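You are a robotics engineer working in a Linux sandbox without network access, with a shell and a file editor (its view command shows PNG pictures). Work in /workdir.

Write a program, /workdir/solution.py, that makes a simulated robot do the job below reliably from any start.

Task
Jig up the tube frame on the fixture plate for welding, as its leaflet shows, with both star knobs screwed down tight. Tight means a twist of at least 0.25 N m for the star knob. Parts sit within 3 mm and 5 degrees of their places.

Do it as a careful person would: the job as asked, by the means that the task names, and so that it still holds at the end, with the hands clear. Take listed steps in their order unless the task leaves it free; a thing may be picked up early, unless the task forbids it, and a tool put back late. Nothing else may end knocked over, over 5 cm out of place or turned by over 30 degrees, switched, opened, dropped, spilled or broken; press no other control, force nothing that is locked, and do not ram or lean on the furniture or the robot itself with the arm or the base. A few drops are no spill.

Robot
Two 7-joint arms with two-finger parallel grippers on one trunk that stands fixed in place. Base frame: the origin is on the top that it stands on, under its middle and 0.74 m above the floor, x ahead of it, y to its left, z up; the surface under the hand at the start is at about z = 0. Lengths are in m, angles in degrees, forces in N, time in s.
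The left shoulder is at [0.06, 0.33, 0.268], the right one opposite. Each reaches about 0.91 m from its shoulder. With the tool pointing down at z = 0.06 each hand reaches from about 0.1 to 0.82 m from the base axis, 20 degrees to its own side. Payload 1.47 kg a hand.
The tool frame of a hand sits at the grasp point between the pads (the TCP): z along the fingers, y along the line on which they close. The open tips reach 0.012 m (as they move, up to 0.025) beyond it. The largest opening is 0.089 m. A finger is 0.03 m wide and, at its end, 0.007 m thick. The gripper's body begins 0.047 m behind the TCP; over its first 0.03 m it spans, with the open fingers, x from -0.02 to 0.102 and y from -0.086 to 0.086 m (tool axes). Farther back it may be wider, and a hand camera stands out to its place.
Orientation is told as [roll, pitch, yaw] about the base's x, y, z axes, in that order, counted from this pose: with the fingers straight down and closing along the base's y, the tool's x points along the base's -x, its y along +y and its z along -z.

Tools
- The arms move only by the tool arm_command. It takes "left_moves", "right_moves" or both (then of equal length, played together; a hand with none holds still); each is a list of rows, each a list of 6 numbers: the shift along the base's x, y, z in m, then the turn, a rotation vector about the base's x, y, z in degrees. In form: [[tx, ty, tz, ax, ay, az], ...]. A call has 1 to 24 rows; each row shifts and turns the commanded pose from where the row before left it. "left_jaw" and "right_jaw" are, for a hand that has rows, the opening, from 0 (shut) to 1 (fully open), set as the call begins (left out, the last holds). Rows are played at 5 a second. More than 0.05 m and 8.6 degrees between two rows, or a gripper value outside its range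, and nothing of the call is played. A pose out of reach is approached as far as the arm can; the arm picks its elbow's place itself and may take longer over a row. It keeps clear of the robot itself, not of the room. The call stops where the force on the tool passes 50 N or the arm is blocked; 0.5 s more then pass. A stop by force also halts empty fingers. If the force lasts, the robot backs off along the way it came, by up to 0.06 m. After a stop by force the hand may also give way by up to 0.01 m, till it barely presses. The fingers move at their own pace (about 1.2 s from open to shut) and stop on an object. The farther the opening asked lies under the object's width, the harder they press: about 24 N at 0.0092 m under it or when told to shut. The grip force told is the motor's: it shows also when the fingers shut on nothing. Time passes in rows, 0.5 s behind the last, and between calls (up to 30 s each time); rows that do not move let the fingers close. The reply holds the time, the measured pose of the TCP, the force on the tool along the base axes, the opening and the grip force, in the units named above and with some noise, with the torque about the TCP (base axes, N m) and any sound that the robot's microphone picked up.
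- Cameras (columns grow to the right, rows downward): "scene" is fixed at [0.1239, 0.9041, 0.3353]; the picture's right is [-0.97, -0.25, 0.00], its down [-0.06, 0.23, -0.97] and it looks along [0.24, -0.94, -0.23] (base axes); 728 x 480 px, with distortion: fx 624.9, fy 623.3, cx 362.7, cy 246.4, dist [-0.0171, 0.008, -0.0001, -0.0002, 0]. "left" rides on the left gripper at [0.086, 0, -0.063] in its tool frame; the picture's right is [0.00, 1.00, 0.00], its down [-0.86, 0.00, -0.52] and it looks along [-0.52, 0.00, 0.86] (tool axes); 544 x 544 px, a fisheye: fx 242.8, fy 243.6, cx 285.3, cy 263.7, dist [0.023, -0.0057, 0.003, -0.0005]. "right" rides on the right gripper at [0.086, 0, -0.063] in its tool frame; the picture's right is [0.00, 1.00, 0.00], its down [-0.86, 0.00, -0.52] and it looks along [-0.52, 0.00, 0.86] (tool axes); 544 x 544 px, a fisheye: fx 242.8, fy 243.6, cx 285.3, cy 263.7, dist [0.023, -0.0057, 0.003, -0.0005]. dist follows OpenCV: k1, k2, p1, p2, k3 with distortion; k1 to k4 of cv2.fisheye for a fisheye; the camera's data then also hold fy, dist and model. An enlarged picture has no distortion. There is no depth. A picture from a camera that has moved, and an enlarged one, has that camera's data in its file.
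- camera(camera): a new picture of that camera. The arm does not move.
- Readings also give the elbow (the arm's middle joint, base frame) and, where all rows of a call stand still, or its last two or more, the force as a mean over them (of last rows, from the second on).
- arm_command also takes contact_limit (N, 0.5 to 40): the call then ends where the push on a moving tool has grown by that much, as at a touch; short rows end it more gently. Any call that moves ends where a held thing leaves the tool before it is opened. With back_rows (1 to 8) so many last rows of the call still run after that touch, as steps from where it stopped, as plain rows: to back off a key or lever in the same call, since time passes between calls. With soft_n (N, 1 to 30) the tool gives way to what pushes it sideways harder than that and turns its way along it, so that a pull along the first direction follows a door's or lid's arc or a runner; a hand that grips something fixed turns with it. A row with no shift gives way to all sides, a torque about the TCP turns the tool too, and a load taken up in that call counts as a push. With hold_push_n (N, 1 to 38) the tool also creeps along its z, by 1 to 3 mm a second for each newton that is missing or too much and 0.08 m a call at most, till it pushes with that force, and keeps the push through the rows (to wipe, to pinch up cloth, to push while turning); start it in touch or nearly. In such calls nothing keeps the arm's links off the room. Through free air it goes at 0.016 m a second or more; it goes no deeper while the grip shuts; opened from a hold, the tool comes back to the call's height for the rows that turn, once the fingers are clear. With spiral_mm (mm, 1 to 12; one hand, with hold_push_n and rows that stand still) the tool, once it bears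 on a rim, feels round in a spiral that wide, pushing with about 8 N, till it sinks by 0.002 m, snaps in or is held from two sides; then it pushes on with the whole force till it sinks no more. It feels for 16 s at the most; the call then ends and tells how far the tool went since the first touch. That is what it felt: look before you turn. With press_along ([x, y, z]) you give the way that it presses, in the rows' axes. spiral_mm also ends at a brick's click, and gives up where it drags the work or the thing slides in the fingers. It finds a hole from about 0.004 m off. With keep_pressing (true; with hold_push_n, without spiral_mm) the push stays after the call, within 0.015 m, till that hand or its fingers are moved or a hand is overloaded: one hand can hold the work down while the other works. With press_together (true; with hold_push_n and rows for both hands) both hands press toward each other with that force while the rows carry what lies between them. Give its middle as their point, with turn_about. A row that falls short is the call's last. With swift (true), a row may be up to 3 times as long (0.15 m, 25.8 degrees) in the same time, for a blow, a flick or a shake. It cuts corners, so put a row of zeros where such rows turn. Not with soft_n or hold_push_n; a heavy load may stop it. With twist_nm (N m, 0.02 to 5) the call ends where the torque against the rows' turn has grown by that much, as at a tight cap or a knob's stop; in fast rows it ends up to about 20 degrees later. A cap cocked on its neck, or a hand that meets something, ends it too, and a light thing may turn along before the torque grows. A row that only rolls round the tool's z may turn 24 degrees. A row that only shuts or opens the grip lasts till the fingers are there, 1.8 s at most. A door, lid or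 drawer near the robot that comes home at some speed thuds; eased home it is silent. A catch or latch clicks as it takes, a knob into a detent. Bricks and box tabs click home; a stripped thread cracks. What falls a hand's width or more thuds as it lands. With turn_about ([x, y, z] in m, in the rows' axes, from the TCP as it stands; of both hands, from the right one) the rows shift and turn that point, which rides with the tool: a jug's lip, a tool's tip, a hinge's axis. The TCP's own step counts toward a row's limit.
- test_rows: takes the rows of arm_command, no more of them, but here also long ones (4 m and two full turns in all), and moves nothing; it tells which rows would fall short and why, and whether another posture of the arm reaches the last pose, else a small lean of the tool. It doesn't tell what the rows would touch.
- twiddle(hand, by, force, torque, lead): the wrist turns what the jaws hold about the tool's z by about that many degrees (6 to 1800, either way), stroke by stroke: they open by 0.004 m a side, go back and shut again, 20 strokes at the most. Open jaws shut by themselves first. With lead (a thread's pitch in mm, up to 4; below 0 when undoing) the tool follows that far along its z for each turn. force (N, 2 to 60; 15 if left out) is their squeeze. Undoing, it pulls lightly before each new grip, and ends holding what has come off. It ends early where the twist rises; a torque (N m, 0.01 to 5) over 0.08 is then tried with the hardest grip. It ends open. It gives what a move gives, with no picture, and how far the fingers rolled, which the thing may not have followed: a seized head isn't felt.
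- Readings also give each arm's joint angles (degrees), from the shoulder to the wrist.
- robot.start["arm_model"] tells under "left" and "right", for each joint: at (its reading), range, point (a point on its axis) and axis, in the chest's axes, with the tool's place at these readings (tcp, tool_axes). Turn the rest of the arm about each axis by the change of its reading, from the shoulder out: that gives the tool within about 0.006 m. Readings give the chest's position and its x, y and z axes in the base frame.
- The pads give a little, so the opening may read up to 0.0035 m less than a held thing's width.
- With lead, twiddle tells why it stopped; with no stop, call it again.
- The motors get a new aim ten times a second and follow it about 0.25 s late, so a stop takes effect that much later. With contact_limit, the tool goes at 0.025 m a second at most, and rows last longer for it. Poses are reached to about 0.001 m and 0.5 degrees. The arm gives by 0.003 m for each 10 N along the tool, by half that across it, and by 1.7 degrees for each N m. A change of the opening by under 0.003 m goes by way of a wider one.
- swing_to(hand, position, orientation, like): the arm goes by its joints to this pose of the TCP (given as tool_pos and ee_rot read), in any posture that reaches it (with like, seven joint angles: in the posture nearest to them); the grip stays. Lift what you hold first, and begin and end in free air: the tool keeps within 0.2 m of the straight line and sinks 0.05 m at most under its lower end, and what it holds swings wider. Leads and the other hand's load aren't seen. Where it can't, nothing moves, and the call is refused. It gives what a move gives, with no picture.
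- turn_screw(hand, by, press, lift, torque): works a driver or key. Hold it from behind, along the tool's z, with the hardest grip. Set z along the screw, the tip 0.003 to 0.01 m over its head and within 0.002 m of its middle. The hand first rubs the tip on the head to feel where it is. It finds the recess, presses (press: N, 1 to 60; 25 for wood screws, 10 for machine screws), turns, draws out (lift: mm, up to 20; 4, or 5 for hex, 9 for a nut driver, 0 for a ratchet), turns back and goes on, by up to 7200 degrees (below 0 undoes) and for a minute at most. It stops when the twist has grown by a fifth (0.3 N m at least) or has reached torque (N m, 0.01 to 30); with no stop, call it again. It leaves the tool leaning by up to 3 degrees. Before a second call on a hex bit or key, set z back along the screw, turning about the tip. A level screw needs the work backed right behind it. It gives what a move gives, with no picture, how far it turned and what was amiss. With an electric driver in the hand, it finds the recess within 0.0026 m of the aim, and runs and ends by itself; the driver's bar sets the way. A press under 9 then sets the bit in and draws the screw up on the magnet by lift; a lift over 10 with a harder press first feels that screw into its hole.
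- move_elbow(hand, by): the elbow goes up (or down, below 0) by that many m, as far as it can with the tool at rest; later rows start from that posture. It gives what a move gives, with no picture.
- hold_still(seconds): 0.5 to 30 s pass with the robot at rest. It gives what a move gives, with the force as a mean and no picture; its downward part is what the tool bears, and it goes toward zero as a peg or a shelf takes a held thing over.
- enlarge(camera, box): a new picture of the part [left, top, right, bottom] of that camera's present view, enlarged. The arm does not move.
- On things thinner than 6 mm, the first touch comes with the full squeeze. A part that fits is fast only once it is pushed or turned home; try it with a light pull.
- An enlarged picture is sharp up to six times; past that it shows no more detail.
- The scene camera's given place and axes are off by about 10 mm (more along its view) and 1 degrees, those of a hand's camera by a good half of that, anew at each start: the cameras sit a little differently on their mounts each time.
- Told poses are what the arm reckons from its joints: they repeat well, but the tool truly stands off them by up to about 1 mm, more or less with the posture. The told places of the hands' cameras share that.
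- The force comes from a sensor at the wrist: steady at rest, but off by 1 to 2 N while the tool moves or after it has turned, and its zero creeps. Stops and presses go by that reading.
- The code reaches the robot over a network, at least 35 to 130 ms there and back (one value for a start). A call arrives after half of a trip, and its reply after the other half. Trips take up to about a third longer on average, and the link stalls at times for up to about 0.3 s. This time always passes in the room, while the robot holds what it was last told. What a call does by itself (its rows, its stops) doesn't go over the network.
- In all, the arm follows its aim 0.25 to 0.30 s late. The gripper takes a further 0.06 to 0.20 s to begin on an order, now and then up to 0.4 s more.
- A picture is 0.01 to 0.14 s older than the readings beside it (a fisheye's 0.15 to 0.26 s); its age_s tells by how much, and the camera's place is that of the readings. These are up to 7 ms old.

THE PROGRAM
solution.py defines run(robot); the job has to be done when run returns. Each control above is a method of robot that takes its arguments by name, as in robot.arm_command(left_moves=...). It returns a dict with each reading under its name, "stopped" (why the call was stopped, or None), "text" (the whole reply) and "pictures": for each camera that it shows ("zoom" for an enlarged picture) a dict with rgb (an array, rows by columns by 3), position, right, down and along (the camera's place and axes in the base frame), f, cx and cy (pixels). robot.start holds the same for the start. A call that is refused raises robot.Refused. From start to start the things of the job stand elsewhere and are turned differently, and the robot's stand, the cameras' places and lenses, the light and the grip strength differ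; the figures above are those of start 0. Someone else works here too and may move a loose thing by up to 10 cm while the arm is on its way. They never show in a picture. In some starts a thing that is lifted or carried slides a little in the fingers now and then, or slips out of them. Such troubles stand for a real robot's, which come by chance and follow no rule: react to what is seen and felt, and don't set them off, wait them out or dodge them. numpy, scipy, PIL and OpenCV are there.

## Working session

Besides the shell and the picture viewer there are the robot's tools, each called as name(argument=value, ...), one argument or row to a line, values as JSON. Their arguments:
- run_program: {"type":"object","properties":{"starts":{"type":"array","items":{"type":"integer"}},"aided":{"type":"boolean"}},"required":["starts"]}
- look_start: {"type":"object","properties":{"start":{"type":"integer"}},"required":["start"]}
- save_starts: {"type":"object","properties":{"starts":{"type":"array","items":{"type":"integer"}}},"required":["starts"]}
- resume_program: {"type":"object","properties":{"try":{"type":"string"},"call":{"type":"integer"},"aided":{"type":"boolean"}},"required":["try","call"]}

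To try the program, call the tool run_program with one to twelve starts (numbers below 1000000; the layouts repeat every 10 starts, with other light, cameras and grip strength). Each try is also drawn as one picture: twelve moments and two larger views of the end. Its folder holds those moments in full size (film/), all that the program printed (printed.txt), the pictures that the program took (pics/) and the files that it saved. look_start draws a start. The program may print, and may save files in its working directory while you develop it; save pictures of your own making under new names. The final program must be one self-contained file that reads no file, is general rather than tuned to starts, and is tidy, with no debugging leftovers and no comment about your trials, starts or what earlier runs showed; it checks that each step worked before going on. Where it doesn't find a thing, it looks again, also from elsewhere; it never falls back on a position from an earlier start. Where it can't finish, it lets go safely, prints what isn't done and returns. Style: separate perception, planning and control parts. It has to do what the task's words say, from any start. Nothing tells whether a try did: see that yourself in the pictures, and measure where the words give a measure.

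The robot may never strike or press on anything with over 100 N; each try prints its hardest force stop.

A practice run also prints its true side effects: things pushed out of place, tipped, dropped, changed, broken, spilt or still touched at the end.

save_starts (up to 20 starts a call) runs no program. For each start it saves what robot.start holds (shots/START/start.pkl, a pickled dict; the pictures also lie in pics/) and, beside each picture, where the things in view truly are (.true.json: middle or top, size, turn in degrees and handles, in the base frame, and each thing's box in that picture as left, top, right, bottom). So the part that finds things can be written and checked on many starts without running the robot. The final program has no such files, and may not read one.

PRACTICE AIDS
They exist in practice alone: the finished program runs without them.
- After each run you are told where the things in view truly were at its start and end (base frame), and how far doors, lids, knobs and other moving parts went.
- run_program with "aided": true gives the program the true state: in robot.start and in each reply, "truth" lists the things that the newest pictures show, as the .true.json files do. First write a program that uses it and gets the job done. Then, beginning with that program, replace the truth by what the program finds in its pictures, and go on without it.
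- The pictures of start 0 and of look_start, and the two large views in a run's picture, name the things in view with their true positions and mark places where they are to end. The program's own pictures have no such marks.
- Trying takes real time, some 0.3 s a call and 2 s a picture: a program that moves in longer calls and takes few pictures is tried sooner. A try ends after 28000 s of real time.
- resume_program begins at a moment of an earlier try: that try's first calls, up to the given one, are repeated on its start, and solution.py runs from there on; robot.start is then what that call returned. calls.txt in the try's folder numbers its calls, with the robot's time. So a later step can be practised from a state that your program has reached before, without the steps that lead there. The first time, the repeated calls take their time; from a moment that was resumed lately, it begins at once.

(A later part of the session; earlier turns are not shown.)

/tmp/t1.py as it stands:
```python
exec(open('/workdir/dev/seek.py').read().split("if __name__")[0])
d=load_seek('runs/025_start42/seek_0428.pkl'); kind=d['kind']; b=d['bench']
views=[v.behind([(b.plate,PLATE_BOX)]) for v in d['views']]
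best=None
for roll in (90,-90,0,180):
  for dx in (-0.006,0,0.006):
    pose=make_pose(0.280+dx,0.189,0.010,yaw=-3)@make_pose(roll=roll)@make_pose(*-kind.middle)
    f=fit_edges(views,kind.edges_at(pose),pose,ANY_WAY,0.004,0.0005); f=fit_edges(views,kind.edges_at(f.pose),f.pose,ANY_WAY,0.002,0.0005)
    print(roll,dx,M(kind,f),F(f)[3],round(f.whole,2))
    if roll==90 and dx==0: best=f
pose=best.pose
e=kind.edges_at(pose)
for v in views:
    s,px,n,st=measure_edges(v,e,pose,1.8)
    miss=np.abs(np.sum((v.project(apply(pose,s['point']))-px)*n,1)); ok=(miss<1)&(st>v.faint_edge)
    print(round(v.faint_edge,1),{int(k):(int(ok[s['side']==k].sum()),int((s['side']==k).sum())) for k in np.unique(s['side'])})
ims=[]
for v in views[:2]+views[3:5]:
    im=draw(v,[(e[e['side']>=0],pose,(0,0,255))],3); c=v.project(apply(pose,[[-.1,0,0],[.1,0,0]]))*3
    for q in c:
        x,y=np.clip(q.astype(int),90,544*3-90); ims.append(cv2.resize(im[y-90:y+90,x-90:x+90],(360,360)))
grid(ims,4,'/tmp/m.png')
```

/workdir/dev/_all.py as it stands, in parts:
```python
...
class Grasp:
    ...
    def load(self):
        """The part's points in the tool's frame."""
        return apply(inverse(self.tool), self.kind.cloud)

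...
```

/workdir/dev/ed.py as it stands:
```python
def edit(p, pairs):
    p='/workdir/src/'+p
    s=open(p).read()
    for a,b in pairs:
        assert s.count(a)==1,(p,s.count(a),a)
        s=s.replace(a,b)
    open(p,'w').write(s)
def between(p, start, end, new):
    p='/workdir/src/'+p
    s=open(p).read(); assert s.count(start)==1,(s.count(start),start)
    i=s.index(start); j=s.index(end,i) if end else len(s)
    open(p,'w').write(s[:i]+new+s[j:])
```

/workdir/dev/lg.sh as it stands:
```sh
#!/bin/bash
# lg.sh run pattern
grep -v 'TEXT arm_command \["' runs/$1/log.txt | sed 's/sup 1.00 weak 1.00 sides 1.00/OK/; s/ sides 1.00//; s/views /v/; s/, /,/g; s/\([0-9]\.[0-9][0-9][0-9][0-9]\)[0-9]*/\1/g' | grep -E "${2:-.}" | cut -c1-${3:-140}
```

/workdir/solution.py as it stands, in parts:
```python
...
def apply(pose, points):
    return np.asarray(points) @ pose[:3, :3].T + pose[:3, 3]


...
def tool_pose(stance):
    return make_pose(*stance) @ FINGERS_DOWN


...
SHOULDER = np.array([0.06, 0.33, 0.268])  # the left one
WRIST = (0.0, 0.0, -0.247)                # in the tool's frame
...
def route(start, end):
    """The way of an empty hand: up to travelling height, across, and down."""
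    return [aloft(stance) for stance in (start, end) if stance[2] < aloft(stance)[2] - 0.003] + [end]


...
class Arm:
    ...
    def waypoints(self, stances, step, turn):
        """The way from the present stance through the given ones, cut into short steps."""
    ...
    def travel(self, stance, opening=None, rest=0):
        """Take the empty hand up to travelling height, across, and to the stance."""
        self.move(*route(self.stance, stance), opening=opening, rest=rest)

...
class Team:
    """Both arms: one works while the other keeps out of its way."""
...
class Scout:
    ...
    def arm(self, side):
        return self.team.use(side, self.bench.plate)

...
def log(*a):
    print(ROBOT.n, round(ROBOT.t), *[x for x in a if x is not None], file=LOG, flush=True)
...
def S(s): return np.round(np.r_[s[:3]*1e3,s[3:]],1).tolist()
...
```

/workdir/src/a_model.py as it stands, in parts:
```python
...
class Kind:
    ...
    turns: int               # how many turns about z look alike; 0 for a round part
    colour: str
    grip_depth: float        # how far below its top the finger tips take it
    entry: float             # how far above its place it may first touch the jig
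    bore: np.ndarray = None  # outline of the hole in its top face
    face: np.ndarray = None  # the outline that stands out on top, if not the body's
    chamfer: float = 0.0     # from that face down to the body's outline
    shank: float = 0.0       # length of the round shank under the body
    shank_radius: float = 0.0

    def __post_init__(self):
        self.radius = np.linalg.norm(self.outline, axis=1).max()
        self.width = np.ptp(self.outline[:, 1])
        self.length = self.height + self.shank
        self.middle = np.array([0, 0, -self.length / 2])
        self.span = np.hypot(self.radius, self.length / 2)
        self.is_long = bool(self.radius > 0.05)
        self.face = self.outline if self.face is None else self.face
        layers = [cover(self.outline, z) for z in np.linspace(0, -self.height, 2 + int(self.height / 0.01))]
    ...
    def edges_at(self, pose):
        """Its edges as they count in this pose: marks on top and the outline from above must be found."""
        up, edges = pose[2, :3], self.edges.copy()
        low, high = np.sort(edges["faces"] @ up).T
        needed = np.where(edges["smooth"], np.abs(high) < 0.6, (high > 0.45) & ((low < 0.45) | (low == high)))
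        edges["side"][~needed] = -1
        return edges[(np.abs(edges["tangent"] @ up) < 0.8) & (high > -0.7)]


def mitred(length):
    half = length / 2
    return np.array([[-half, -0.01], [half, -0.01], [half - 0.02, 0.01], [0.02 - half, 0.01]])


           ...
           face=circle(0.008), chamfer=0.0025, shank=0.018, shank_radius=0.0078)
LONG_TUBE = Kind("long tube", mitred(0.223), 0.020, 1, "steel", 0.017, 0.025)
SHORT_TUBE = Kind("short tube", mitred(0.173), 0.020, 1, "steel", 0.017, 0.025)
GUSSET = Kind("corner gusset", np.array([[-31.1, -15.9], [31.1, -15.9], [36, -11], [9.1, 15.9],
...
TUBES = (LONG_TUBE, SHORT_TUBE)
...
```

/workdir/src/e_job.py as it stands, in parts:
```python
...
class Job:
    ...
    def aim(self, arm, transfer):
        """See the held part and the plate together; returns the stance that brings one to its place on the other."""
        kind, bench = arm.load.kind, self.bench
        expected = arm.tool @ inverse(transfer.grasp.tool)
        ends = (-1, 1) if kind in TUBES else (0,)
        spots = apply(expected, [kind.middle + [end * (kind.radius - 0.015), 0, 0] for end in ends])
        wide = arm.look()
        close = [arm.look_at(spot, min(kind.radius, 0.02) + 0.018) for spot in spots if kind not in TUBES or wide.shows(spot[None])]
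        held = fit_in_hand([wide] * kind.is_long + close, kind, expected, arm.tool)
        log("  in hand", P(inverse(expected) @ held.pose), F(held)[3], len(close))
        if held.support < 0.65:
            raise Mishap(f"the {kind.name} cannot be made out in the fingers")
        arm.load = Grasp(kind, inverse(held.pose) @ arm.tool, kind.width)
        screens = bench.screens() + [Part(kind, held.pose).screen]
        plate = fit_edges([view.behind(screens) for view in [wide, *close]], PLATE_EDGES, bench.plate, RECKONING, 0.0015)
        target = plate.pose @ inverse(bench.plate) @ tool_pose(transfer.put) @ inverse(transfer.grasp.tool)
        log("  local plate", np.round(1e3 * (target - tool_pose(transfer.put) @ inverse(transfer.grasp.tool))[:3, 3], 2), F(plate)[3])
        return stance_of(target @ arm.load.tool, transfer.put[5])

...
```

```bash
cd /workdir; cat > /tmp/t3.py <<'E'
import pickle,glob,numpy as np
seen=set()
for f in sorted(glob.glob('runs/*/seek_*.pkl')):
    try: d=pickle.load(open(f,'rb'))
    except Exception as e: continue
    if d['hint'] is None or 'tube' not in d['kind']: continue
    t=sorted((t for t in d['truth'] if t['name']==d['kind']),key=lambda t:np.linalg.norm(np.array(t['centre'])-d['spot']))
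    if t and np.linalg.norm(np.array(t[0]['centre'])-d['spot'])<0.03:
        key=(f.split('/')[1],tuple(np.round(t[0]['centre'],2)))
        if key in seen: continue
        seen.add(key); print(f,t[0]['centre'],t[0]['tilt'])
E
python3 /tmp/t3.py | tee /tmp/tubeseeks.txt
```

```text
runs/018_start21/seek_1039.pkl [0.249, 0.015, 0.044] 0
runs/018_start21/seek_1081.pkl [0.247, 0.315, 0.01] 90
runs/018_start21/seek_1131.pkl [0.262, 0.316, 0.01] 90
runs/018_start21/seek_1186.pkl [0.266, 0.314, 0.01] 180
runs/018_start21/seek_1325.pkl [0.249, 0.012, 0.044] 180
runs/018_start21/seek_1407.pkl [0.325, 0.118, 0.044] 0
runs/019_start25/seek_0262.pkl [0.165, 0.463, 0.01] 0
runs/019_start25/seek_0729.pkl [0.295, 0.322, 0.01] 0
runs/019_start26/seek_0364.pkl [0.263, 0.091, 0.044] 0
runs/019_start26/seek_0553.pkl [0.361, 0.215, 0.01] 0
runs/019_start26/seek_0658.pkl [0.161, 0.073, 0.01] 0
runs/019_start26/seek_0896.pkl [0.403, 0.012, 0.044] 0
runs/019_start27/seek_0378.pkl [0.301, 0.282, 0.01] 90
runs/019_start27/seek_0493.pkl [0.3, 0.309, 0.01] 180
runs/019_start29/seek_0302.pkl [0.282, 0.117, 0.044] 0
runs/019_start29/seek_0381.pkl [0.288, 0.236, 0.01] 0
runs/019_start30/seek_0482.pkl [0.261, 0.096, 0.044] 0
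runs/019_start30/seek_0557.pkl [0.303, 0.23, 0.01] 90
runs/019_start30/seek_0617.pkl [0.15, 0.155, 0.01] 180
runs/019_start31/seek_0284.pkl [0.305, 0.07, 0.044] 90
runs/019_start31/seek_0331.pkl [0.131, 0.155, 0.01] 180
runs/019_start31/seek_0458.pkl [0.286, 0.393, 0.01] 180
runs/024_start40/seek_0212.pkl [0.189, 0.04, 0.01] 0
runs/024_start40/seek_0258.pkl [0.168, 0.039, 0.01] 0
runs/024_start40/seek_0381.pkl [0.265, 0.274, 0.01] 0
runs/024_start41/seek_0213.pkl [0.465, 0.012, 0.01] 0
runs/024_start41/seek_0259.pkl [0.49, -0.005, 0.01] 0
runs/025_start42/seek_0428.pkl [0.28, 0.187, 0.01] 90
runs/025_start42/seek_0773.pkl [0.219, 0.225, 0.01] 90
runs/025_start42/seek_1173.pkl [0.3, 0.215, 0.01] 0
runs/025_start42/seek_1275.pkl [0.36, 0.214, 0.01] 0
runs/025_start42/seek_1328.pkl [0.256, 0.035, 0.044] 90
runs/025_start42/seek_1440.pkl [0.275, 0.311, 0.01] 180
runs/025_start42/seek_1550.pkl [0.159, 0.015, 0.01] 180
runs/025_start43/seek_0315.pkl [0.305, 0.112, 0.044] 0
runs/025_start43/seek_0419.pkl [0.348, 0.05, 0.056] 92
runs/025_start43/seek_0487.pkl [0.342, 0.288, 0.01] 0
runs/025_start44/seek_0339.pkl [0.309, 0.231, 0.029] 13
runs/025_start45/seek_0314.pkl [0.161, 0.469, 0.01] 0
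runs/025_start45/seek_0378.pkl [0.211, 0.351, 0.01] 90
runs/025_start47/seek_0224.pkl [0.206, 0.213, 0.01] 0
runs/025_start47/seek_0335.pkl [0.309, 0.004, 0.055] 85
runs/025_start47/seek_0403.pkl [0.444, 0.31, 0.01] 0
```

```bash
cd /workdir; rm -rf dev/src_v3; cp -r src dev/src_v3; grep -E " (90|92|85|13)$" /tmp/tubeseeks.txt | cut -d' ' -f1 > /tmp/side.txt
(OMP_NUM_THREADS=1 python3 dev/seek.py $(cat /tmp/side.txt) > /tmp/before.txt &) ; sleep 3
python3 - <<'E'
exec(open('/workdir/dev/ed.py').read())
edit('/workdir/src/a_model.py',[
("    shank_radius: float = 0.0\n","    shank_radius: float = 0.0\n    hollow: bool = False     # with open ends, whose edges stand out where they lie level\n"),
("""        needed = np.where(edges["smooth"], np.abs(high) < 0.6, (high > 0.45) & ((low < 0.45) | (low == high)))
        edges["side"][~needed] = -1
        return edges[(np.abs(edges["tangent"] @ up) < 0.8) & (high > -0.7)]""",
"""        slope = np.abs(edges["tangent"] @ up)
        plain = slope < 0.6 if self.hollow else (low < 0.45) | (low == high)
        edges["side"][~np.where(edges["smooth"], np.abs(high) < 0.6, (high > 0.45) & plain)] = -1
        return edges[(slope < 0.8) & (high > -0.7)]"""),
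('"steel", 0.017, 0.025)\nSHORT','"steel", 0.017, 0.025, hollow=True)\nSHORT'),
('"steel", 0.017, 0.025)\nGUSSET','"steel", 0.017, 0.025, hollow=True)\nGUSSET'),
])
E
OMP_NUM_THREADS=1 python3 dev/seek.py $(cat /tmp/side.txt) > /tmp/after.txt; sleep 10; paste -d'\n' /tmp/before.txt /tmp/after.txt | cut -c1-190
```

```text
1081 g tube close [([247, 315, 10], 90)] [([247, 316, 10], 91, 'm1.30 r0.69')] 14
1081 g tube close [([247, 315, 10], 90)] [([247, 316, 10], 91, 'm1.30 r0.69')] 14
1131 g tube close [([262, 316, 10], 90)] [([261, 317, 9], 91, 'm1.30 r0.71')] 14
1131 g tube close [([262, 316, 10], 90)] [([261, 317, 9], 91, 'm1.30 r0.71')] 14
0378 t tube close [([301, 282, 10], 90)] [([301, 283, 10], 90, 'm1.30 r0.64')] 11
0378 t tube close [([301, 282, 10], 90)] [([301, 283, 10], 90, 'm1.30 r0.64')] 12
0557 g tube close [([303, 230, 10], 90)] [([306, 231, 9], 90, 'm0.95 r0.47')] 13
0557 g tube close [([303, 230, 10], 90)] [([306, 231, 9], 90, 'm0.95 r0.47')] 14
0284 g tube close [([305, 70, 44], 90)] [([304, 71, 44], 91, 'm1.30 r0.58'), ([304, 63, 62], 32, 'm0.61 r0.31')] 15
0284 g tube close [([305, 70, 44], 90)] [([304, 71, 44], 91, 'm1.30 r0.58'), ([304, 63, 62], 32, 'm0.61 r0.31')] 16
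0428 g tube close [([280, 187, 10], 90)] [([284, 188, 10], 180, 'm0.80 r0.55')] 13
0428 g tube close [([280, 187, 10], 90)] [([284, 188, 10], 180, 'm0.80 r0.55')] 13
0773 g tube close [([219, 225, 10], 90)] [([218, 227, 10], 0, 'm0.86 r0.56')] 13
0773 g tube close [([219, 225, 10], 90)] [([218, 227, 10], 0, 'm0.86 r0.56')] 12
1328 g tube close [([256, 35, 44], 90)] [([256, 17, 44], 89, 'm1.02 r0.42')] 12
1328 g tube close [([256, 35, 44], 90)] [([256, 17, 44], 89, 'm1.02 r0.42')] 13
0419 t tube close [([348, 50, 56], 92)] [([349, 50, 56], 88, 'm1.30 r0.41')] 14
0419 t tube close [([348, 50, 56], 92)] [([349, 50, 56], 88, 'm1.30 r0.41')] 13
0339 t tube close [([309, 231, 29], 13)] [([311, 230, 29], 14, 'm1.29 r0.64')] 12
0339 t tube close [([309, 231, 29], 13)] [([311, 230, 29], 14, 'm1.29 r0.64')] 11
0378 t tube close [([211, 351, 10], 90)] [([210, 351, 10], 90, 'm1.30 r0.65')] 13
0378 t tube close [([211, 351, 10], 90)] [([210, 351, 10], 90, 'm1.30 r0.65')] 13
0335 t tube close [([309, 4, 55], 85)] [([308, 4, 55], 86, 'm1.23 r0.35')] 13
0335 t tube close [([309, 4, 55], 85)] [([308, 4, 55], 86, 'm1.23 r0.35')] 14Traceback (most recent call last):
  File "<stdin>", line 2, in <module>
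  File "<string>", line 3, in edit
FileNotFoundError: [Errno 2] No such file or directory: '/workdir/src//workdir/src/a_model.py'
```

```bash
cd /workdir; cat dev/ed.py; python3 - <<'E'
exec(open('/workdir/dev/ed.py').read())
edit('a_model.py',[
("    shank_radius: float = 0.0\n","    shank_radius: float = 0.0\n    hollow: bool = False     # with open ends, whose edges stand out where they lie level\n"),
("""        needed = np.where(edges["smooth"], np.abs(high) < 0.6, (high > 0.45) & ((low < 0.45) | (low == high)))
        edges["side"][~needed] = -1
        return edges[(np.abs(edges["tangent"] @ up) < 0.8) & (high > -0.7)]""",
"""        slope = np.abs(edges["tangent"] @ up)
        plain = slope < 0.6 if self.hollow else (low < 0.45) | (low == high)
        edges["side"][~np.where(edges["smooth"], np.abs(high) < 0.6, (high > 0.45) & plain)] = -1
        return edges[(slope < 0.8) & (high > -0.7)]"""),
('"steel", 0.017, 0.025)\nSHORT','"steel", 0.017, 0.025, hollow=True)\nSHORT'),
('"steel", 0.017, 0.025)\nGUSSET','"steel", 0.017, 0.025, hollow=True)\nGUSSET'),
])
E
(OMP_NUM_THREADS=1 python3 dev/seek.py $(ls runs/025_start42/seek_0{413,471,513,569,758,800,839,443,458,486,501,528}.pkl) > /tmp/b2.txt &)
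OMP_NUM_THREADS=1 python3 dev/seek.py $(cat /tmp/side.txt) > /tmp/after.txt; sleep 100; cut -c1-190 /tmp/after.txt /tmp/b2.txt
```

```text
def edit(p, pairs):
    p='/workdir/src/'+p
    s=open(p).read()
    for a,b in pairs:
        assert s.count(a)==1,(p,s.count(a),a)
        s=s.replace(a,b)
    open(p,'w').write(s)
def between(p, start, end, new):
    p='/workdir/src/'+p
    s=open(p).read(); assert s.count(start)==1,(s.count(start),start)
    i=s.index(start); j=s.index(end,i) if end else len(s)
    open(p,'w').write(s[:i]+new+s[j:])
1081 g tube close [([247, 315, 10], 90)] [([247, 316, 10], 91, 'm1.30 r0.69')] 12
1131 g tube close [([262, 316, 10], 90)] [([261, 317, 9], 91, 'm1.30 r0.71')] 12
0378 t tube close [([301, 282, 10], 90)] [([301, 283, 10], 90, 'm1.30 r0.64')] 12
0557 g tube close [([303, 230, 10], 90)] [([306, 231, 10], 90, 'm1.18 r0.60')] 12
0284 g tube close [([305, 70, 44], 90)] [([304, 71, 44], 91, 'm1.30 r0.58'), ([304, 70, 63], 89, 'm0.74 r0.26')] 15
0428 g tube close [([280, 187, 10], 90)] [([281, 188, 10], 90, 'm1.13 r0.53')] 13
0773 g tube close [([219, 225, 10], 90)] [([219, 227, 10], 90, 'm0.85 r0.58')] 14
1328 g tube close [([256, 35, 44], 90)] [([256, 36, 44], 92, 'm1.02 r0.49')] 14
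0419 t tube close [([348, 50, 56], 92)] [([349, 50, 56], 88, 'm1.30 r0.41'), ([356, 71, 48], 101, 'm0.64 r0.28')] 14
0339 t tube close [([309, 231, 29], 13)] [([311, 230, 29], 14, 'm1.29 r0.64')] 10
0378 t tube close [([211, 351, 10], 90)] [([210, 351, 10], 90, 'm1.30 r0.65')] 10
0335 t tube close [([309, 4, 55], 85)] [([308, 4, 55], 86, 'm1.23 r0.35')] 14
0413 g tube [0.27 0.12] [([280, 187, 10], 90)] [([282, 189, 10], 3, 'm0.91 r0.51'), ([263, 189, 30], 89, 'm0.69 r0.43'), ([335, 181, 41], 27, 'm0.46 r0.37')] 26
0443 g tube close [([280, 187, 10], 90)] [([281, 189, 10], 90, 'm1.12 r0.49')] 12
0458 g tube close [([280, 187, 10], 90)] [([281, 188, 10], 90, 'm1.03 r0.56')] 13
0471 g tube [0.19 0.13] [([280, 187, 10], 90)] [([280, 189, 10], 88, 'm1.05 r0.52'), ([277, 187, 33], 89, 'm0.69 r0.42'), ([267, 170, 41], 96, 'm0.61 r0.40')] 26
0486 g tube close [([280, 187, 10], 90)] [([280, 189, 10], 91, 'm1.03 r0.56')] 13
0501 g tube close [([280, 187, 10], 90)] [([280, 189, 10], 88, 'm1.13 r0.51')] 12
0513 g tube [0.43 0.13] [([280, 187, 10], 90)] [([261, 191, 10], 92, 'm1.24 r0.51'), ([322, 165, 49], 81, 'm0.60 r0.37')] 21
0528 g tube close [([280, 187, 10], 90)] [([280, 189, 10], 91, 'm1.03 r0.55')] 13
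0569 g tube [0.19 0.34] [([280, 187, 10], 90)] [([280, 189, 10], 87, 'm0.97 r0.54'), ([335, 191, 28], 142, 'm0.67 r0.56')] 26
0758 g tube [0.28 0.19] [([219, 225, 10], 90)] [([199, 229, 10], 92, 'm1.18 r0.55'), ([201, 231, 31], 92, 'm0.78 r0.41')] 24
0800 g tube [0.19 0.13] [([219, 225, 10], 90)] [([219, 227, 10], 87, 'm0.94 r0.53'), ([206, 221, 39], 96, 'm0.65 r0.39')] 29
0839 g tube [0.19 0.34] [([219, 225, 10], 90)] [([219, 226, 9], 88, 'm1.03 r0.60'), ([237, 231, 27], 94, 'm0.70 r0.39'), ([407, 22, 48], 74, 'm0.68 r0.09')] 27
```

```bash
cd /workdir; sed -i 's/seek_0428/seek_0773/; s/0.280+dx,0.189,0.010,yaw=-3/0.219+dx,0.227,0.010,yaw=-3/' /tmp/t1.py; OMP_NUM_THREADS=1 python3 /tmp/t1.py
```

```text
90 -0.006 ([214, 227, 10], 90, 'm0.54 r0.00') sup 0.51 weak 0.08 sides 1.00 views 5 0.78
90 0 ([219, 227, 10], 90, 'm0.85 r0.00') sup 0.81 weak 0.15 sides 1.00 views 5 0.89
90 0.006 ([224, 227, 10], 90, 'm0.68 r0.00') sup 0.63 weak 0.16 sides 1.00 views 5 0.82
-90 -0.006 ([215, 227, 10], 90, 'm0.64 r0.00') sup 0.60 weak 0.13 sides 1.00 views 5 0.83
-90 0 ([218, 227, 10], 90, 'm0.62 r0.00') sup 0.56 weak 0.20 sides 1.00 views 5 0.82
-90 0.006 ([226, 227, 10], 90, 'm0.66 r0.00') sup 0.61 weak 0.16 sides 1.00 views 5 0.82
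0 -0.006 ([215, 227, 10], 0, 'm0.68 r0.00') sup 0.62 weak 0.20 sides 1.00 views 5 0.87
0 0 ([218, 227, 10], 0, 'm0.71 r0.00') sup 0.62 weak 0.29 sides 1.00 views 5 0.88
0 0.006 ([224, 227, 10], 0, 'm0.71 r0.00') sup 0.63 weak 0.26 sides 1.00 views 5 0.87
180 -0.006 ([216, 227, 10], 180, 'm0.73 r0.00') sup 0.65 weak 0.29 sides 1.00 views 5 0.89
180 0 ([218, 227, 10], 180, 'm0.86 r0.00') sup 0.72 weak 0.46 sides 1.00 views 5 0.9
180 0.006 ([223, 227, 10], 180, 'm0.75 r0.00') sup 0.67 weak 0.29 sides 1.00 views 5 0.89
2.6 {-1: (6, 20), 2: (46, 46), 12: (46, 46), 20: (10, 10), 22: (10, 10), 23: (10, 10)}
2.6 {-1: (8, 14), 2: (45, 45), 12: (44, 44), 21: (1, 10), 22: (10, 10)}
2.7 {-1: (2, 14), 2: (46, 46), 12: (46, 46), 20: (5, 10), 22: (10, 10), 23: (10, 10)}
2.7 {-1: (5, 14), 2: (46, 46), 12: (46, 46), 20: (6, 10), 22: (10, 10), 23: (10, 10)}
2.7 {-1: (8, 14), 2: (42, 42), 12: (42, 43), 21: (2, 10), 22: (10, 10)}
```

View /tmp/m.png

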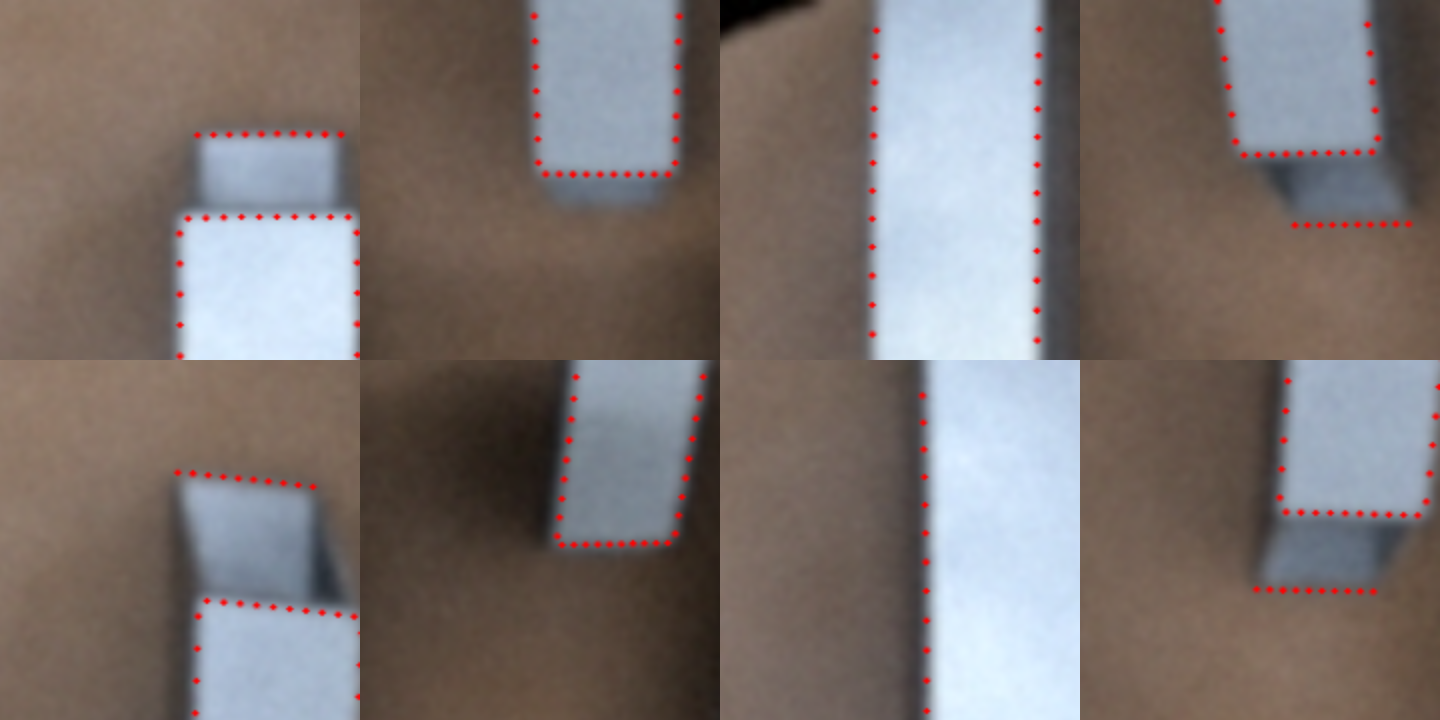

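```bash
cd /workdir; python3 - <<'E'
exec(open('/workdir/dev/ed.py').read())
between('a_model.py',"        up, edges = pose[2, :3], self.edges.copy()","\n\ndef mitred",
'''        up, faces = pose[2, :3], self.edges["faces"]
        open_end = self.hollow & (np.abs(faces[..., 0]) > 0.5)
        low, high = np.sort(np.where(open_end, -1, faces @ up)).T
        edges = self.edges.copy()
        needed = np.where(edges["smooth"], np.abs(high) < 0.6, (high > 0.45) & ((low < 0.45) | (low == high)))
        edges["side"][~needed] = -1
        return edges[(np.abs(edges["tangent"] @ up) < 0.8) & ((faces @ up).max(1) > -0.7)]
''')
edit('a_model.py',[("    hollow: bool = False     # with open ends, whose edges stand out where they lie level\n","    hollow: bool = False     # open at both ends\n")])
edit('e_job.py',[("        if held.support < 0.65:","        if held.support < (0.8 if kind in TUBES else 0.65):")])
E
(OMP_NUM_THREADS=1 python3 dev/seek.py $(ls runs/025_start42/seek_0{413,471,513,569,758,800,839,443,458,486}.pkl) > /tmp/b2.txt &)
OMP_NUM_THREADS=1 python3 dev/seek.py $(cat /tmp/side.txt) runs/025_start42/seek_1173.pkl runs/025_start43/seek_0315.pkl runs/025_start47/seek_0224.pkl runs/019_start26/seek_0364.pkl > /tmp/after.txt; sleep 20; cut -c1-190 /tmp/after.txt /tmp/b2.txt
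```

```text
1081 g tube close [([247, 315, 10], 90)] [([247, 316, 10], 91, 'm1.30 r0.69')] 13
1131 g tube close [([262, 316, 10], 90)] [([261, 317, 9], 91, 'm1.30 r0.71')] 13
0378 t tube close [([301, 282, 10], 90)] [([301, 283, 10], 90, 'm1.30 r0.64')] 11
0557 g tube close [([303, 230, 10], 90)] [([306, 231, 10], 90, 'm1.24 r0.62')] 13
0284 g tube close [([305, 70, 44], 90)] [([304, 71, 44], 91, 'm1.30 r0.58')] 14
0428 g tube close [([280, 187, 10], 90)] [([281, 188, 10], 90, 'm1.21 r0.62')] 11
0773 g tube close [([219, 225, 10], 90)] [([219, 227, 10], 90, 'm1.30 r0.64')] 11
1328 g tube close [([256, 35, 44], 90)] [([256, 36, 44], 88, 'm1.12 r0.53')] 13
0419 t tube close [([348, 50, 56], 92)] [([349, 50, 56], 88, 'm1.30 r0.41')] 14
0339 t tube close [([309, 231, 29], 13)] [([311, 230, 29], 14, 'm1.29 r0.64')] 12
0378 t tube close [([211, 351, 10], 90)] [([210, 351, 10], 90, 'm1.30 r0.65')] 12
0335 t tube close [([309, 4, 55], 85)] [([308, 4, 55], 86, 'm1.23 r0.35')] 13
1173 t tube close [([300, 215, 10], 0)] [([300, 216, 10], 1, 'm1.30 r0.67'), ([303, 189, 18], 34, 'm0.63 r0.54'), ([297, 214, 37], 151, 'm0.64 r0.42')] 12
0315 g tube close [([305, 112, 44], 0)] [([306, 112, 44], 0, 'm1.30 r0.48')] 13
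0224 g tube close [([206, 213, 10], 0)] [([206, 213, 10], 179, 'm1.30 r0.70'), ([209, 216, 43], 26, 'm0.69 r0.44')] 14
0364 g tube close [([263, 91, 44], 0)] [([263, 90, 44], 179, 'm1.29 r0.57')] 13
0413 g tube [0.27 0.12] [([280, 187, 10], 90)] [([280, 189, 10], 92, 'm0.96 r0.61'), ([263, 189, 30], 89, 'm0.69 r0.43')] 25
0443 g tube close [([280, 187, 10], 90)] [([281, 189, 10], 90, 'm1.19 r0.59')] 13
0458 g tube close [([280, 187, 10], 90)] [([281, 188, 10], 90, 'm1.15 r0.62')] 13
0471 g tube [0.19 0.13] [([280, 187, 10], 90)] [([280, 189, 10], 88, 'm1.19 r0.57'), ([280, 186, 40], 87, 'm0.75 r0.39')] 26
0486 g tube close [([280, 187, 10], 90)] [([280, 189, 10], 91, 'm1.28 r0.64')] 11
0513 g tube [0.43 0.13] [([280, 187, 10], 90)] [([261, 191, 10], 92, 'm1.24 r0.51'), ([287, 169, 44], 98, 'm0.78 r0.36'), ([344, 181, 33], 44, 'm0.47 r0.23')] 22
0569 g tube [0.19 0.34] [([280, 187, 10], 90)] [([279, 189, 10], 87, 'm1.30 r0.63'), ([279, 199, 31], 98, 'm0.74 r0.51')] 28
0758 g tube [0.28 0.19] [([219, 225, 10], 90)] [([219, 227, 10], 92, 'm1.22 r0.65'), ([201, 231, 31], 92, 'm0.78 r0.41')] 27
0800 g tube [0.19 0.13] [([219, 225, 10], 90)] [([219, 227, 10], 87, 'm1.18 r0.57'), ([216, 221, 29], 79, 'm0.76 r0.50')] 27
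0839 g tube [0.19 0.34] [([219, 225, 10], 90)] [([219, 226, 9], 88, 'm1.22 r0.65'), ([215, 236, 35], 37, 'm0.70 r0.33'), ([407, 22, 48], 74, 'm0.68 r0.09')] 28
```

```bash
cd /workdir; dev/lg.sh 025_start45 "." 200 | awk '$1>=327 && $1<=461' | grep -v "review" | head -40; grep -n "test_rows" runs/025_start45/calls.txt | sed -n '25,32p' | cut -c1-400
```

```text
329 476   chose left [200.5,459.1,30.1,0.2,12.0,-13.0] [284.9,217.5,64.7,0.0,12.0,180.2] 0
331 480   before grasp ([-0.07,0.41,0.05],0.04,0.0) OK v1 0.026 0.017
335 485   down [0.1,0.2,0.1,0.2,0.1,-0.0] False [-0.1 -0.2 -0.2] j4 170.2
336 486   shut 0.02 0.02
338 492 MISHAP the short tube slipped out of the fingers
339 493 STEP 9 short tube 3
363 510 SEARCH short tube [0.255 0.3   0.133] TRUE [([211,351,10],90)]
363 510   strays short tube 4 [([210,351,9],90,'m1.30 r0.67'),([209,350,28],98,'m0.66 r0.45'),([326,216,43],180,'m0.62 r-0.01')]
378 540   close TRUE [([211,351,10],90)]
378 540   strays short tube 5 [([210,351,10],90,'m1.30 r0.65')]
390 560   no option left 0
392 560   no option left 1
458 560   no option left 33
458 560 MISHAP the hands cannot get at the short tube
461 612 STEP 9 short tube 4
309:309 446.9 s test_rows
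312:312 448.9 s test_rows
315:315 460.4 s test_rows
318:318 463.5 s test_rows
321:321 465.8 s test_rows
324:324 468.1 s test_rows
329:329 476.5 s test_rows
340:340 493.0 s test_rows
```

```bash
cd /workdir; dev/lg.sh 025_start43 "STEP|DROP|MISHAP|close|no option|chose|strays corner|review clamp" 170 | awk '$1>560' | head -24; ls runs/025_start43/seek* | tr '\n' ' ' | sed 's/runs.025_start43.seek_//g'
```

```text
561 830 MISHAP the corner gusset slipped out of the fingers
562 831 STEP 10 corner gusset 2
574 839   review clamp bar ([-0.15,-0.57,-0.1],-0.08,0.55) OK v3
574 839   review clamp washer ([-4.54,-2.07,-2.81],-0.63,1.27) sup 0.49 weak 0.44 v2
586 847   strays corner gusset 4 [([359,-222,14],25,'m1.30 r0.63'),([536,-62,25],64,'m1.03 r0.39'),([539,-94,18],65,'m0.97 r0.30')]
601 885   close TRUE [([359,-223,15],155)]
601 885   strays corner gusset 5 [([359,-222,14],26,'m1.30 r0.64'),([347,-206,35],70,'m0.74 r0.38'),([358,-229,27],119,'m0.72 r0.39')]
628 929   close TRUE [([318,-242,10],21)]
640 948   no option right 0
640 948   no option left 0
640 948   no option right 0
640 948   no option left 0
640 948   no option right 0
640 948   no option left 0
640 948 MISHAP the hands cannot get at the corner gusset
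643 964 STEP 10 corner gusset 3
655 972   review clamp bar ([-0.1,-0.11,0.2],0.06,0.46) sup 1.00 weak 0.98 v4
655 972   review clamp washer ([0.13,0.12,0.38],-0.0,0.77) sup 0.97 weak 0.91 v4
655 972   review clamp washer ([0.69,-0.27,-0.77],-0.0,0.4) sup 0.92 weak 0.84 v4
667 980   strays corner gusset 4 [([359,-222,14],25,'m1.30 r0.63'),([525,-94,34],59,'m0.83 r0.41'),([534,-117,22],115,'m0.87 r0.35')]
682 1012   close TRUE [([359,-223,15],155)]
682 1012   strays corner gusset 5 [([359,-222,15],26,'m1.24 r0.63'),([356,-229,29],63,'m0.67 r0.42')]
694 1030   no option right 0
694 1030   no option left 0
0131.pkl 0146.pkl 0184.pkl 0199.pkl 0300.pkl 0315.pkl 0404.pkl 0419.pkl 0472.pkl 0487.pkl 0586.pkl 0601.pkl 0613.pkl 0628.pkl 0667.pkl 0682.pkl 0721.pkl 0736.pkl 0775.pkl 0790.pkl 0829.pkl 0844.pkl 0883.pkl 0898.pkl 0937.pkl 0952.pkl 0991.pkl 1006.pkl 1045.pkl 1060.pkl 1099.pkl 1114.pkl 1153.pkl 1168.pkl 1207.pkl 1222.pkl 1261.pkl 1276.pkl 1315.pkl 1330.pkl 1369.pkl 1384.pkl 
```

```bash
cd /workdir; python3 - <<'E'
import pickle,cv2,numpy as np
d=pickle.load(open('runs/025_start43/seek_0682.pkl','rb'))
ims=[cv2.resize(cv2.imdecode(png,1)[...,::-1],(480,480),interpolation=cv2.INTER_AREA) for lens,png,cam,tool in d['views']]
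cv2.imwrite('/tmp/m.png',np.vstack([np.hstack(ims[:3]),np.hstack(ims[3:5]+[0*ims[0]])]))
print([(t['name'],t['centre'],t['tilt'],t['yaw']) for t in d['truth'] if t['name'] in('corner gusset','clamp washer')])
E
```

```text
[('corner gusset', [0.359, -0.223, 0.015], 155, -85.0), ('clamp washer', [0.318, -0.242, 0.01], 21, -72.0), ('corner gusset', [0.373, -0.282, 0.016], 0, -90.0), ('clamp washer', [0.334, -0.272, 0.014], 0, -90.0)]
```

View /tmp/m.png

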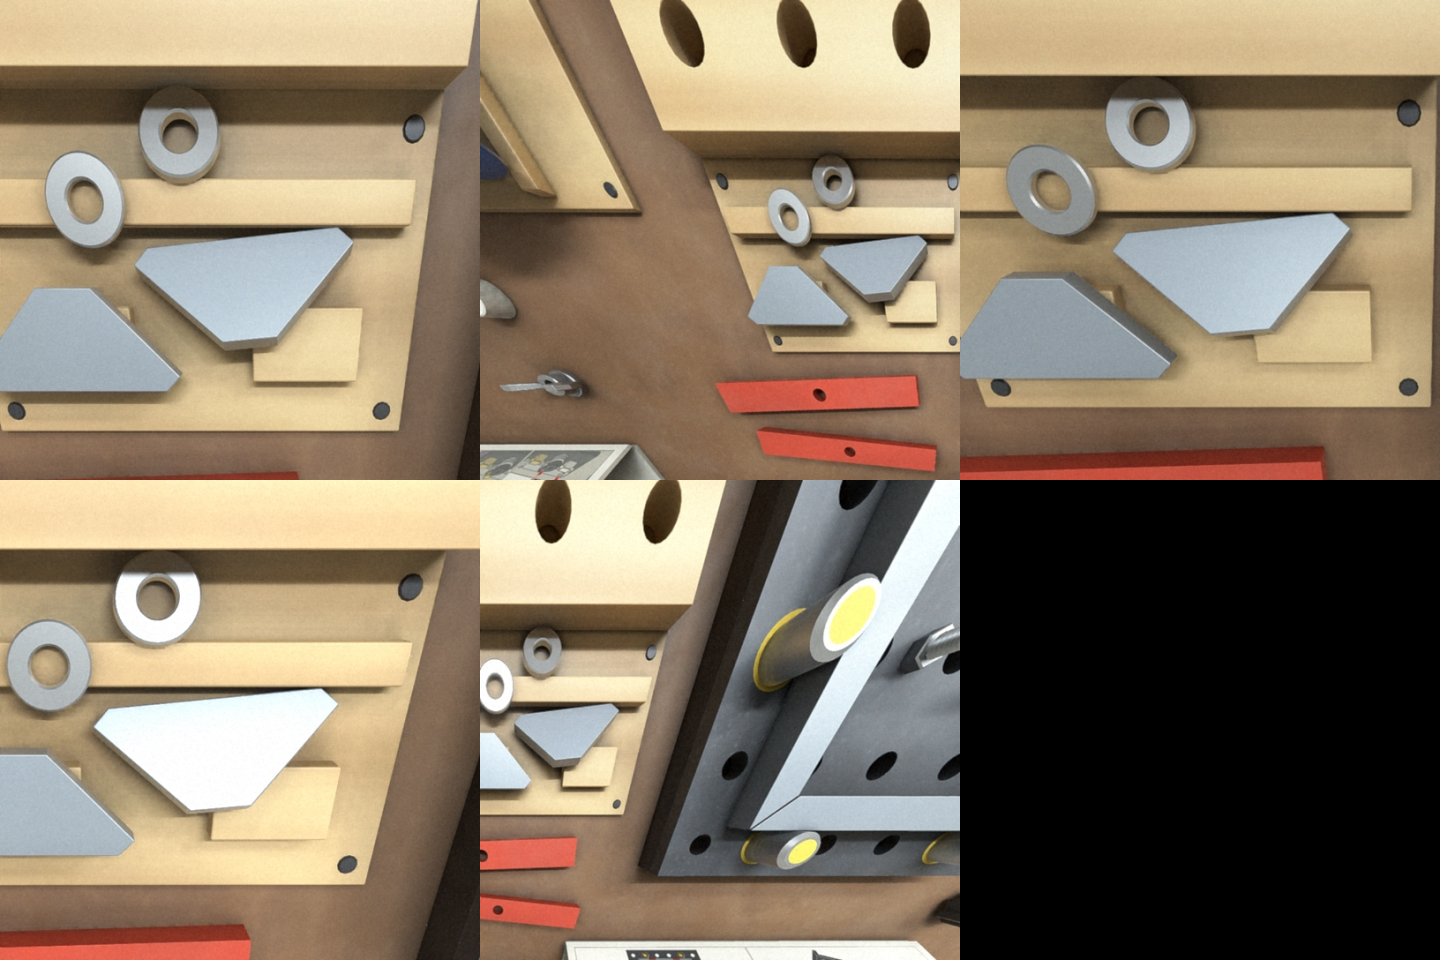

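```bash
cd /workdir; cat dev/build.py; cat > dev/probe_reach.py <<'E'
def INJECT(robot):
    team = Team(robot); arm = team.arms["left"]
    arm.travel(np.array([0.3, 0.25, 0.2, 0, 0, 90]))
    rng = np.random.default_rng(0); n = 0
    while n < 330:
        a, r = rng.uniform(-100, 70), rng.uniform(0.09, 0.21)
        lean = rng.choice([0, 0, 1, 2]); 
        st = np.array([0.06 + r * np.cos(np.radians(a)), 0.33 + r * np.sin(np.radians(a)), rng.uniform(0.025, 0.05),
                       rng.uniform(-30, 30) * (lean == 2), rng.uniform(-36, 36) * (lean == 1), rng.uniform(-45, 295)])
        span = np.linalg.norm(apply(tool_pose(st), WRIST) - SHOULDER)
        if not 0.13 < span < 0.25: continue
        n += 1
        rows = arm.rows(arm.waypoints(route(arm.stance, st), 1.0, 90))
        try: text = robot.test_rows(left_moves=rows)["text"]
        except robot.Refused as e: text = "REFUSED " + str(e)
        log("PROBE", S(st), round(span, 3), len(rows), repr(text[:400]))
    raise SystemExit("done")
E
python3 dev/build.py dev/probe_reach.py; tail -5 solution.py | head -3
```

```text
import sys,glob,base64,pickle,ast
src=''.join(open(f).read() for f in sorted(glob.glob('/workdir/src/[a-y]_*.py')))
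args=sys.argv[1:]
if 'final' in args:
    drop=set()
    for node in ast.walk(ast.parse(src)):
        if isinstance(node,ast.Expr) and isinstance(node.value,ast.Call) and getattr(node.value.func,'id','')=='log':
            drop|=set(range(node.lineno,node.end_lineno+1))
    src=''.join(l for i,l in enumerate(src.splitlines(True),1) if i not in drop)
else:
    dev=open('/workdir/src/z_dev.py').read()
    for a in args:
        if a.endswith('.pkl'):
            b=open(a,'rb').read(); dev=dev.replace('STATE = None','STATE = %r'%base64.b64encode(b).decode()); print('resume at call',pickle.loads(b)['n'])
    src+=dev
    for a in args:
        if a.endswith('.py'): src+='\n'+open(a).read()
compile(src,'solution.py','exec'); open('/workdir/solution.py','w').write(src)
        rows = arm.rows(arm.waypoints(route(arm.stance, st), 1.0, 90))
        try: text = robot.test_rows(left_moves=rows)["text"]
        except robot.Refused as e: text = "REFUSED " + str(e)
```

run_program(
  starts=[5],
  aided=true,
)

```text
start 5: the program ran to its end; ended at 19 s after 331 calls; force stops 0; side effects: none; picture: runs/026_start5/film.png
truly, at the start (base frame, m): stop pin middle [0.227, -0.09, 0.029], turned -90.0 degrees; stop pin middle [0.227, -0.142, 0.029], turned -90.0 degrees; stop pin middle [0.227, -0.194, 0.029], turned -90.0 degrees; stop pin middle [0.279, -0.09, 0.029], turned -90.0 degrees; stop pin middle [0.279, -0.142, 0.029], turned -90.0 degrees; stop pin middle [0.279, -0.194, 0.029], turned -90.0 degrees; long tube middle [0.295, 0.309, 0.01], turned 0.0 degrees; short tube middle [0.307, 0.401, 0.01], turned -1.0 degrees; corner gusset middle [0.373, -0.102, 0.016], turned -90.0 degrees; clamp bar middle [0.45, -0.2, 0.006], turned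 -2.0 degrees; clamp washer middle [0.334, -0.11, 0.014], turned -90.0 degrees; long tube middle [0.317, 0.358, 0.01], turned 0.0 degrees; short tube middle [0.165, 0.463, 0.01], turned -2.0 degrees; corner gusset middle [0.373, -0.182, 0.016], turned -90.0 degrees; clamp bar middle [0.509, -0.119, 0.006], turned 0.0 degrees; clamp washer middle [0.334, -0.172, 0.014], turned -90.0 degrees
truly, at the end (base frame, m): stop pin middle [0.227, -0.09, 0.029], turned -90.0 degrees; stop pin middle [0.227, -0.142, 0.029], turned -90.0 degrees; stop pin middle [0.227, -0.194, 0.029], turned -90.0 degrees; stop pin middle [0.279, -0.09, 0.029], turned -90.0 degrees; stop pin middle [0.279, -0.142, 0.029], turned -90.0 degrees; stop pin middle [0.279, -0.194, 0.029], turned -90.0 degrees; long tube middle [0.295, 0.309, 0.01], turned 0.0 degrees; short tube middle [0.307, 0.401, 0.01], turned -1.0 degrees; corner gusset middle [0.373, -0.102, 0.016], turned -90.0 degrees; clamp bar middle [0.45, -0.2, 0.006], turned -2.0 degrees; clamp washer middle [0.334, -0.11, 0.014], turned -90.0 degrees; long tube middle [0.317, 0.358, 0.01], turned 0.0 degrees; short tube middle [0.165, 0.463, 0.01], turned -2.0 degrees; corner gusset middle [0.373, -0.182, 0.016], turned -90.0 degrees; clamp bar middle [0.509, -0.119, 0.006], turned 0.0 degrees; clamp washer middle [0.334, -0.172, 0.014], turned -90.0 degrees
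Traceback (most recent call last):
  File "solution.py", line 2229, in run
    if INJECT: INJECT(robot)
               ~~~~~~^^^^^^^
  File "solution.py", line 2254, in INJECT
    raise SystemExit("done")
SystemExit: done
```

```bash
cd /workdir; python3 - <<'E'
import re,collections,numpy as np
rows=[]
for l in open('runs/026_start5/log.txt'):
    m=re.match(r'\d+ \d+ PROBE (\[.*?\]) ([\d.]+) (\d+) (.*)',l)
    if m: rows.append((eval(m.group(1)),float(m.group(2)),int(m.group(3)),eval(m.group(4))))
print(collections.Counter(re.sub(r'-?[\d.]+','#',r[3])[:260] for r in rows).most_common(6))
for lo in np.arange(0.13,0.25,0.01):
    s=[r for r in rows if lo<=r[1]<lo+0.0099]
    print(round(lo,2),len(s),sum('would fall short' in r[3] for r in s))
for r in sorted(rows,key=lambda r:-r[1]):
    if 'would fall short' in r[3] and r[1]>0.172: print(r[0],r[1],round(np.hypot(r[0][0]-60,r[0][1]-330)),r[2],r[3][:110])
E
```

```text
[('every row is in reach', 148), ('left hand would fall short: row # (row #: joint #, # at its end (# is at the shoulder); short by # m and # degrees; another posture of the arm reaches the last pose)', 68), ("left hand would fall short: row #, # (row #: the arm would meet the robot's body; short by # m and # degrees; no clear posture reaches the last pose from here; it does with the tool turned by [#, #, #] degrees about the base axes)", 32), ("left hand would fall short: row #, # (row #: the arm would meet the robot's body; short by # m and # degrees; no clear posture reaches the last pose from here)", 27), ("left hand would fall short: row #, # (row #: the arm would meet the robot's body; short by # m and # degrees; another posture of the arm reaches the last pose)", 14), ("left hand would fall short: row # (row #: the arm would meet the robot's body;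 short by # m and # degrees; no clear posture reaches the last pose from here; it does with the tool turned by [#, #, #] degrees about the base axes)", 14)]
0.13 44 44
0.14 29 29
0.15 37 37
0.16 32 31
0.17 34 11
0.18 33 9
0.19 37 3
0.2 30 3
0.21 17 2
0.22 11 1
0.23 6 1
0.24 0 0
[128.1, 399.0, 45.9, 0.0, 33.9, 53.3] 0.235 97 2 left hand would fall short: row 1, 2 (row 1: the arm would meet the robot's body; short by 0.075 m and 15.0 de
[143.1, 396.2, 36.1, 30.0, 0.0, 162.3] 0.221 106 2 left hand would fall short: row 1, 2 (row 1: the arm would meet the robot's body; short by 0.043 m and 15.0 de
[171.3, 270.4, 40.7, 23.1, -0.0, 30.9] 0.215 126 2 left hand would fall short: row 2 (row 2: the arm would meet the robot's body; short by 0.044 m and 0.0 degree
[170.4, 358.0, 34.1, -23.7, 0.0, 270.2] 0.212 114 4 left hand would fall short: row 3, 4 (row 3: the arm would meet the robot's body; short by 0.02 m and 20.0 deg
[132.7, 524.6, 41.3, 0.0, -0.0, 0.9] 0.209 208 2 left hand would fall short: row 1, 2 (row 1: the arm would meet the robot's body; short by 0.15 m and 40.0 deg
[151.5, 340.6, 34.6, -0.0, -30.2, 221.3] 0.208 92 3 left hand would fall short: row 2, 3 (row 2: the arm would meet the robot's body; short by 0.016 m and 11.0 de
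[241.5, 424.0, 44.6, -0.0, -0.0, -33.6] 0.206 204 3 left hand would fall short: row 3 (row 3: joint 2, 7 at its end (1 is at the shoulder); short by 0.081 m and 2
[64.5, 237.1, 28.4, 0.0, -25.1, 70.6] 0.195 93 2 left hand would fall short: row 1, 2 (row 1: the arm would meet the robot's body; short by 0.058 m and 7.0 deg
[221.9, 222.8, 30.0, -0.0, 0.0, 291.9] 0.194 194 4 left hand would fall short: row 4 (row 4: the arm would meet the robot's body; short by 0.005 m and 0.0 degree
[165.5, 305.1, 36.3, 21.1, 0.0, 48.2] 0.191 108 2 left hand would fall short: row 1, 2 (row 1: the arm would meet the robot's body; short by 0.019 m and 6.0 deg
[132.4, 480.9, 32.4, -0.0, 4.9, 75.6] 0.188 167 2 left hand would fall short: row 2 (row 2: the arm would meet the robot's body; short by 0.044 m and 0.0 degree
[195.8, 202.6, 34.3, 0.0, -0.0, 242.3] 0.187 186 3 left hand would fall short: row 3 (row 3: the arm would meet the robot's body; short by 0.015 m and 0.0 degree
[159.0, 266.0, 43.7, 0.0, 16.3, -16.8] 0.186 118 3 left hand would fall short: row 2, 3 (row 2: the arm would meet the robot's body; short by 0.024 m and 17.0 de
[153.1, 352.1, 42.1, 0.0, 32.1, 85.1] 0.186 96 2 left hand would fall short: row 1, 2 (row 1: the arm would meet the robot's body; short by 0.07 m and 12.0 deg
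[123.7, 403.2, 28.8, -0.0, 21.3, 33.4] 0.185 97 2 left hand would fall short: row 1, 2 (row 1: the arm would meet the robot's body; short by 0.074 m and 18.0 de
[69.8, 147.9, 42.0, -0.0, -0.6, 183.4] 0.184 182 3 left hand would fall short: row 3 (row 3: the arm would meet the robot's body; short by 0.007 m and 0.0 degree
[39.5, 202.9, 31.6, 0.0, -23.5, 154.4] 0.183 129 2 left hand would fall short: row 2 (row 2: the arm would meet the robot's body; short by 0.017 m and 0.0 degree
[104.9, 155.8, 41.7, -0.0, -0.0, 180.7] 0.181 180 3 left hand would fall short: row 3 (row 3: the arm would meet the robot's body; short by 0.005 m and 0.0 degree
[62.8, 149.7, 32.0, 0.0, -0.0, 241.1] 0.181 180 3 left hand would fall short: row 3 (row 3: joint 4, 7 at its end (1 is at the shoulder); short by 0.049 m and 0
[233.2, 283.6, 34.7, -0.0, 0.0, -15.2] 0.18 179 3 left hand would fall short: row 3 (row 3: the arm would meet the robot's body; short by 0.044 m and 0.0 degree
[154.2, 176.9, 26.2, -0.0, -0.0, 243.1] 0.18 180 3 left hand would fall short: row 3 (row 3: the arm would meet the robot's body; short by 0.021 m and 0.0 degree
[93.6, 213.5, 41.2, 14.9, -0.0, 46.4] 0.179 121 2 left hand would fall short: row 2 (row 2: the arm would meet the robot's body; short by 0.044 m and 0.0 degree
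[160.2, 360.1, 41.1, -18.0, -0.0, 268.5] 0.179 105 3 left hand would fall short: row 2, 3 (row 2: the arm would meet the robot's body; short by 0.03 m and 27.0 deg
[44.1, 154.4, 25.4, 0.0, 0.0, 270.9] 0.176 176 4 left hand would fall short: row 3, 4 (row 3: the arm would meet the robot's body; short by 0.017 m and 11.0 de
[175.9, 284.8, 30.7, 0.0, 14.1, 21.5] 0.173 124 2 left hand would fall short: row 2 (row 2: the arm would meet the robot's body; short by 0.068 m and 0.0 degree
[148.7, 260.1, 42.4, -29.8, 0.0, -42.5] 0.173 113 3 left hand would fall short: row 2, 3 (row 2: the arm would meet the robot's body; short by 0.06 m and 50.0 deg
[138.8, 391.9, 46.6, 17.5, -0.0, 143.3] 0.173 100 2 left hand would fall short: row 1, 2 (row 1: the arm would meet the robot's body; short by 0.063 m and 16.0 de
[105.4, 213.0, 46.5, 0.0, -29.6, 202.7] 0.173 125 3 left hand would fall short: row 2, 3 (row 2: the arm would meet the robot's body; short by 0.017 m and 10.0 de
```

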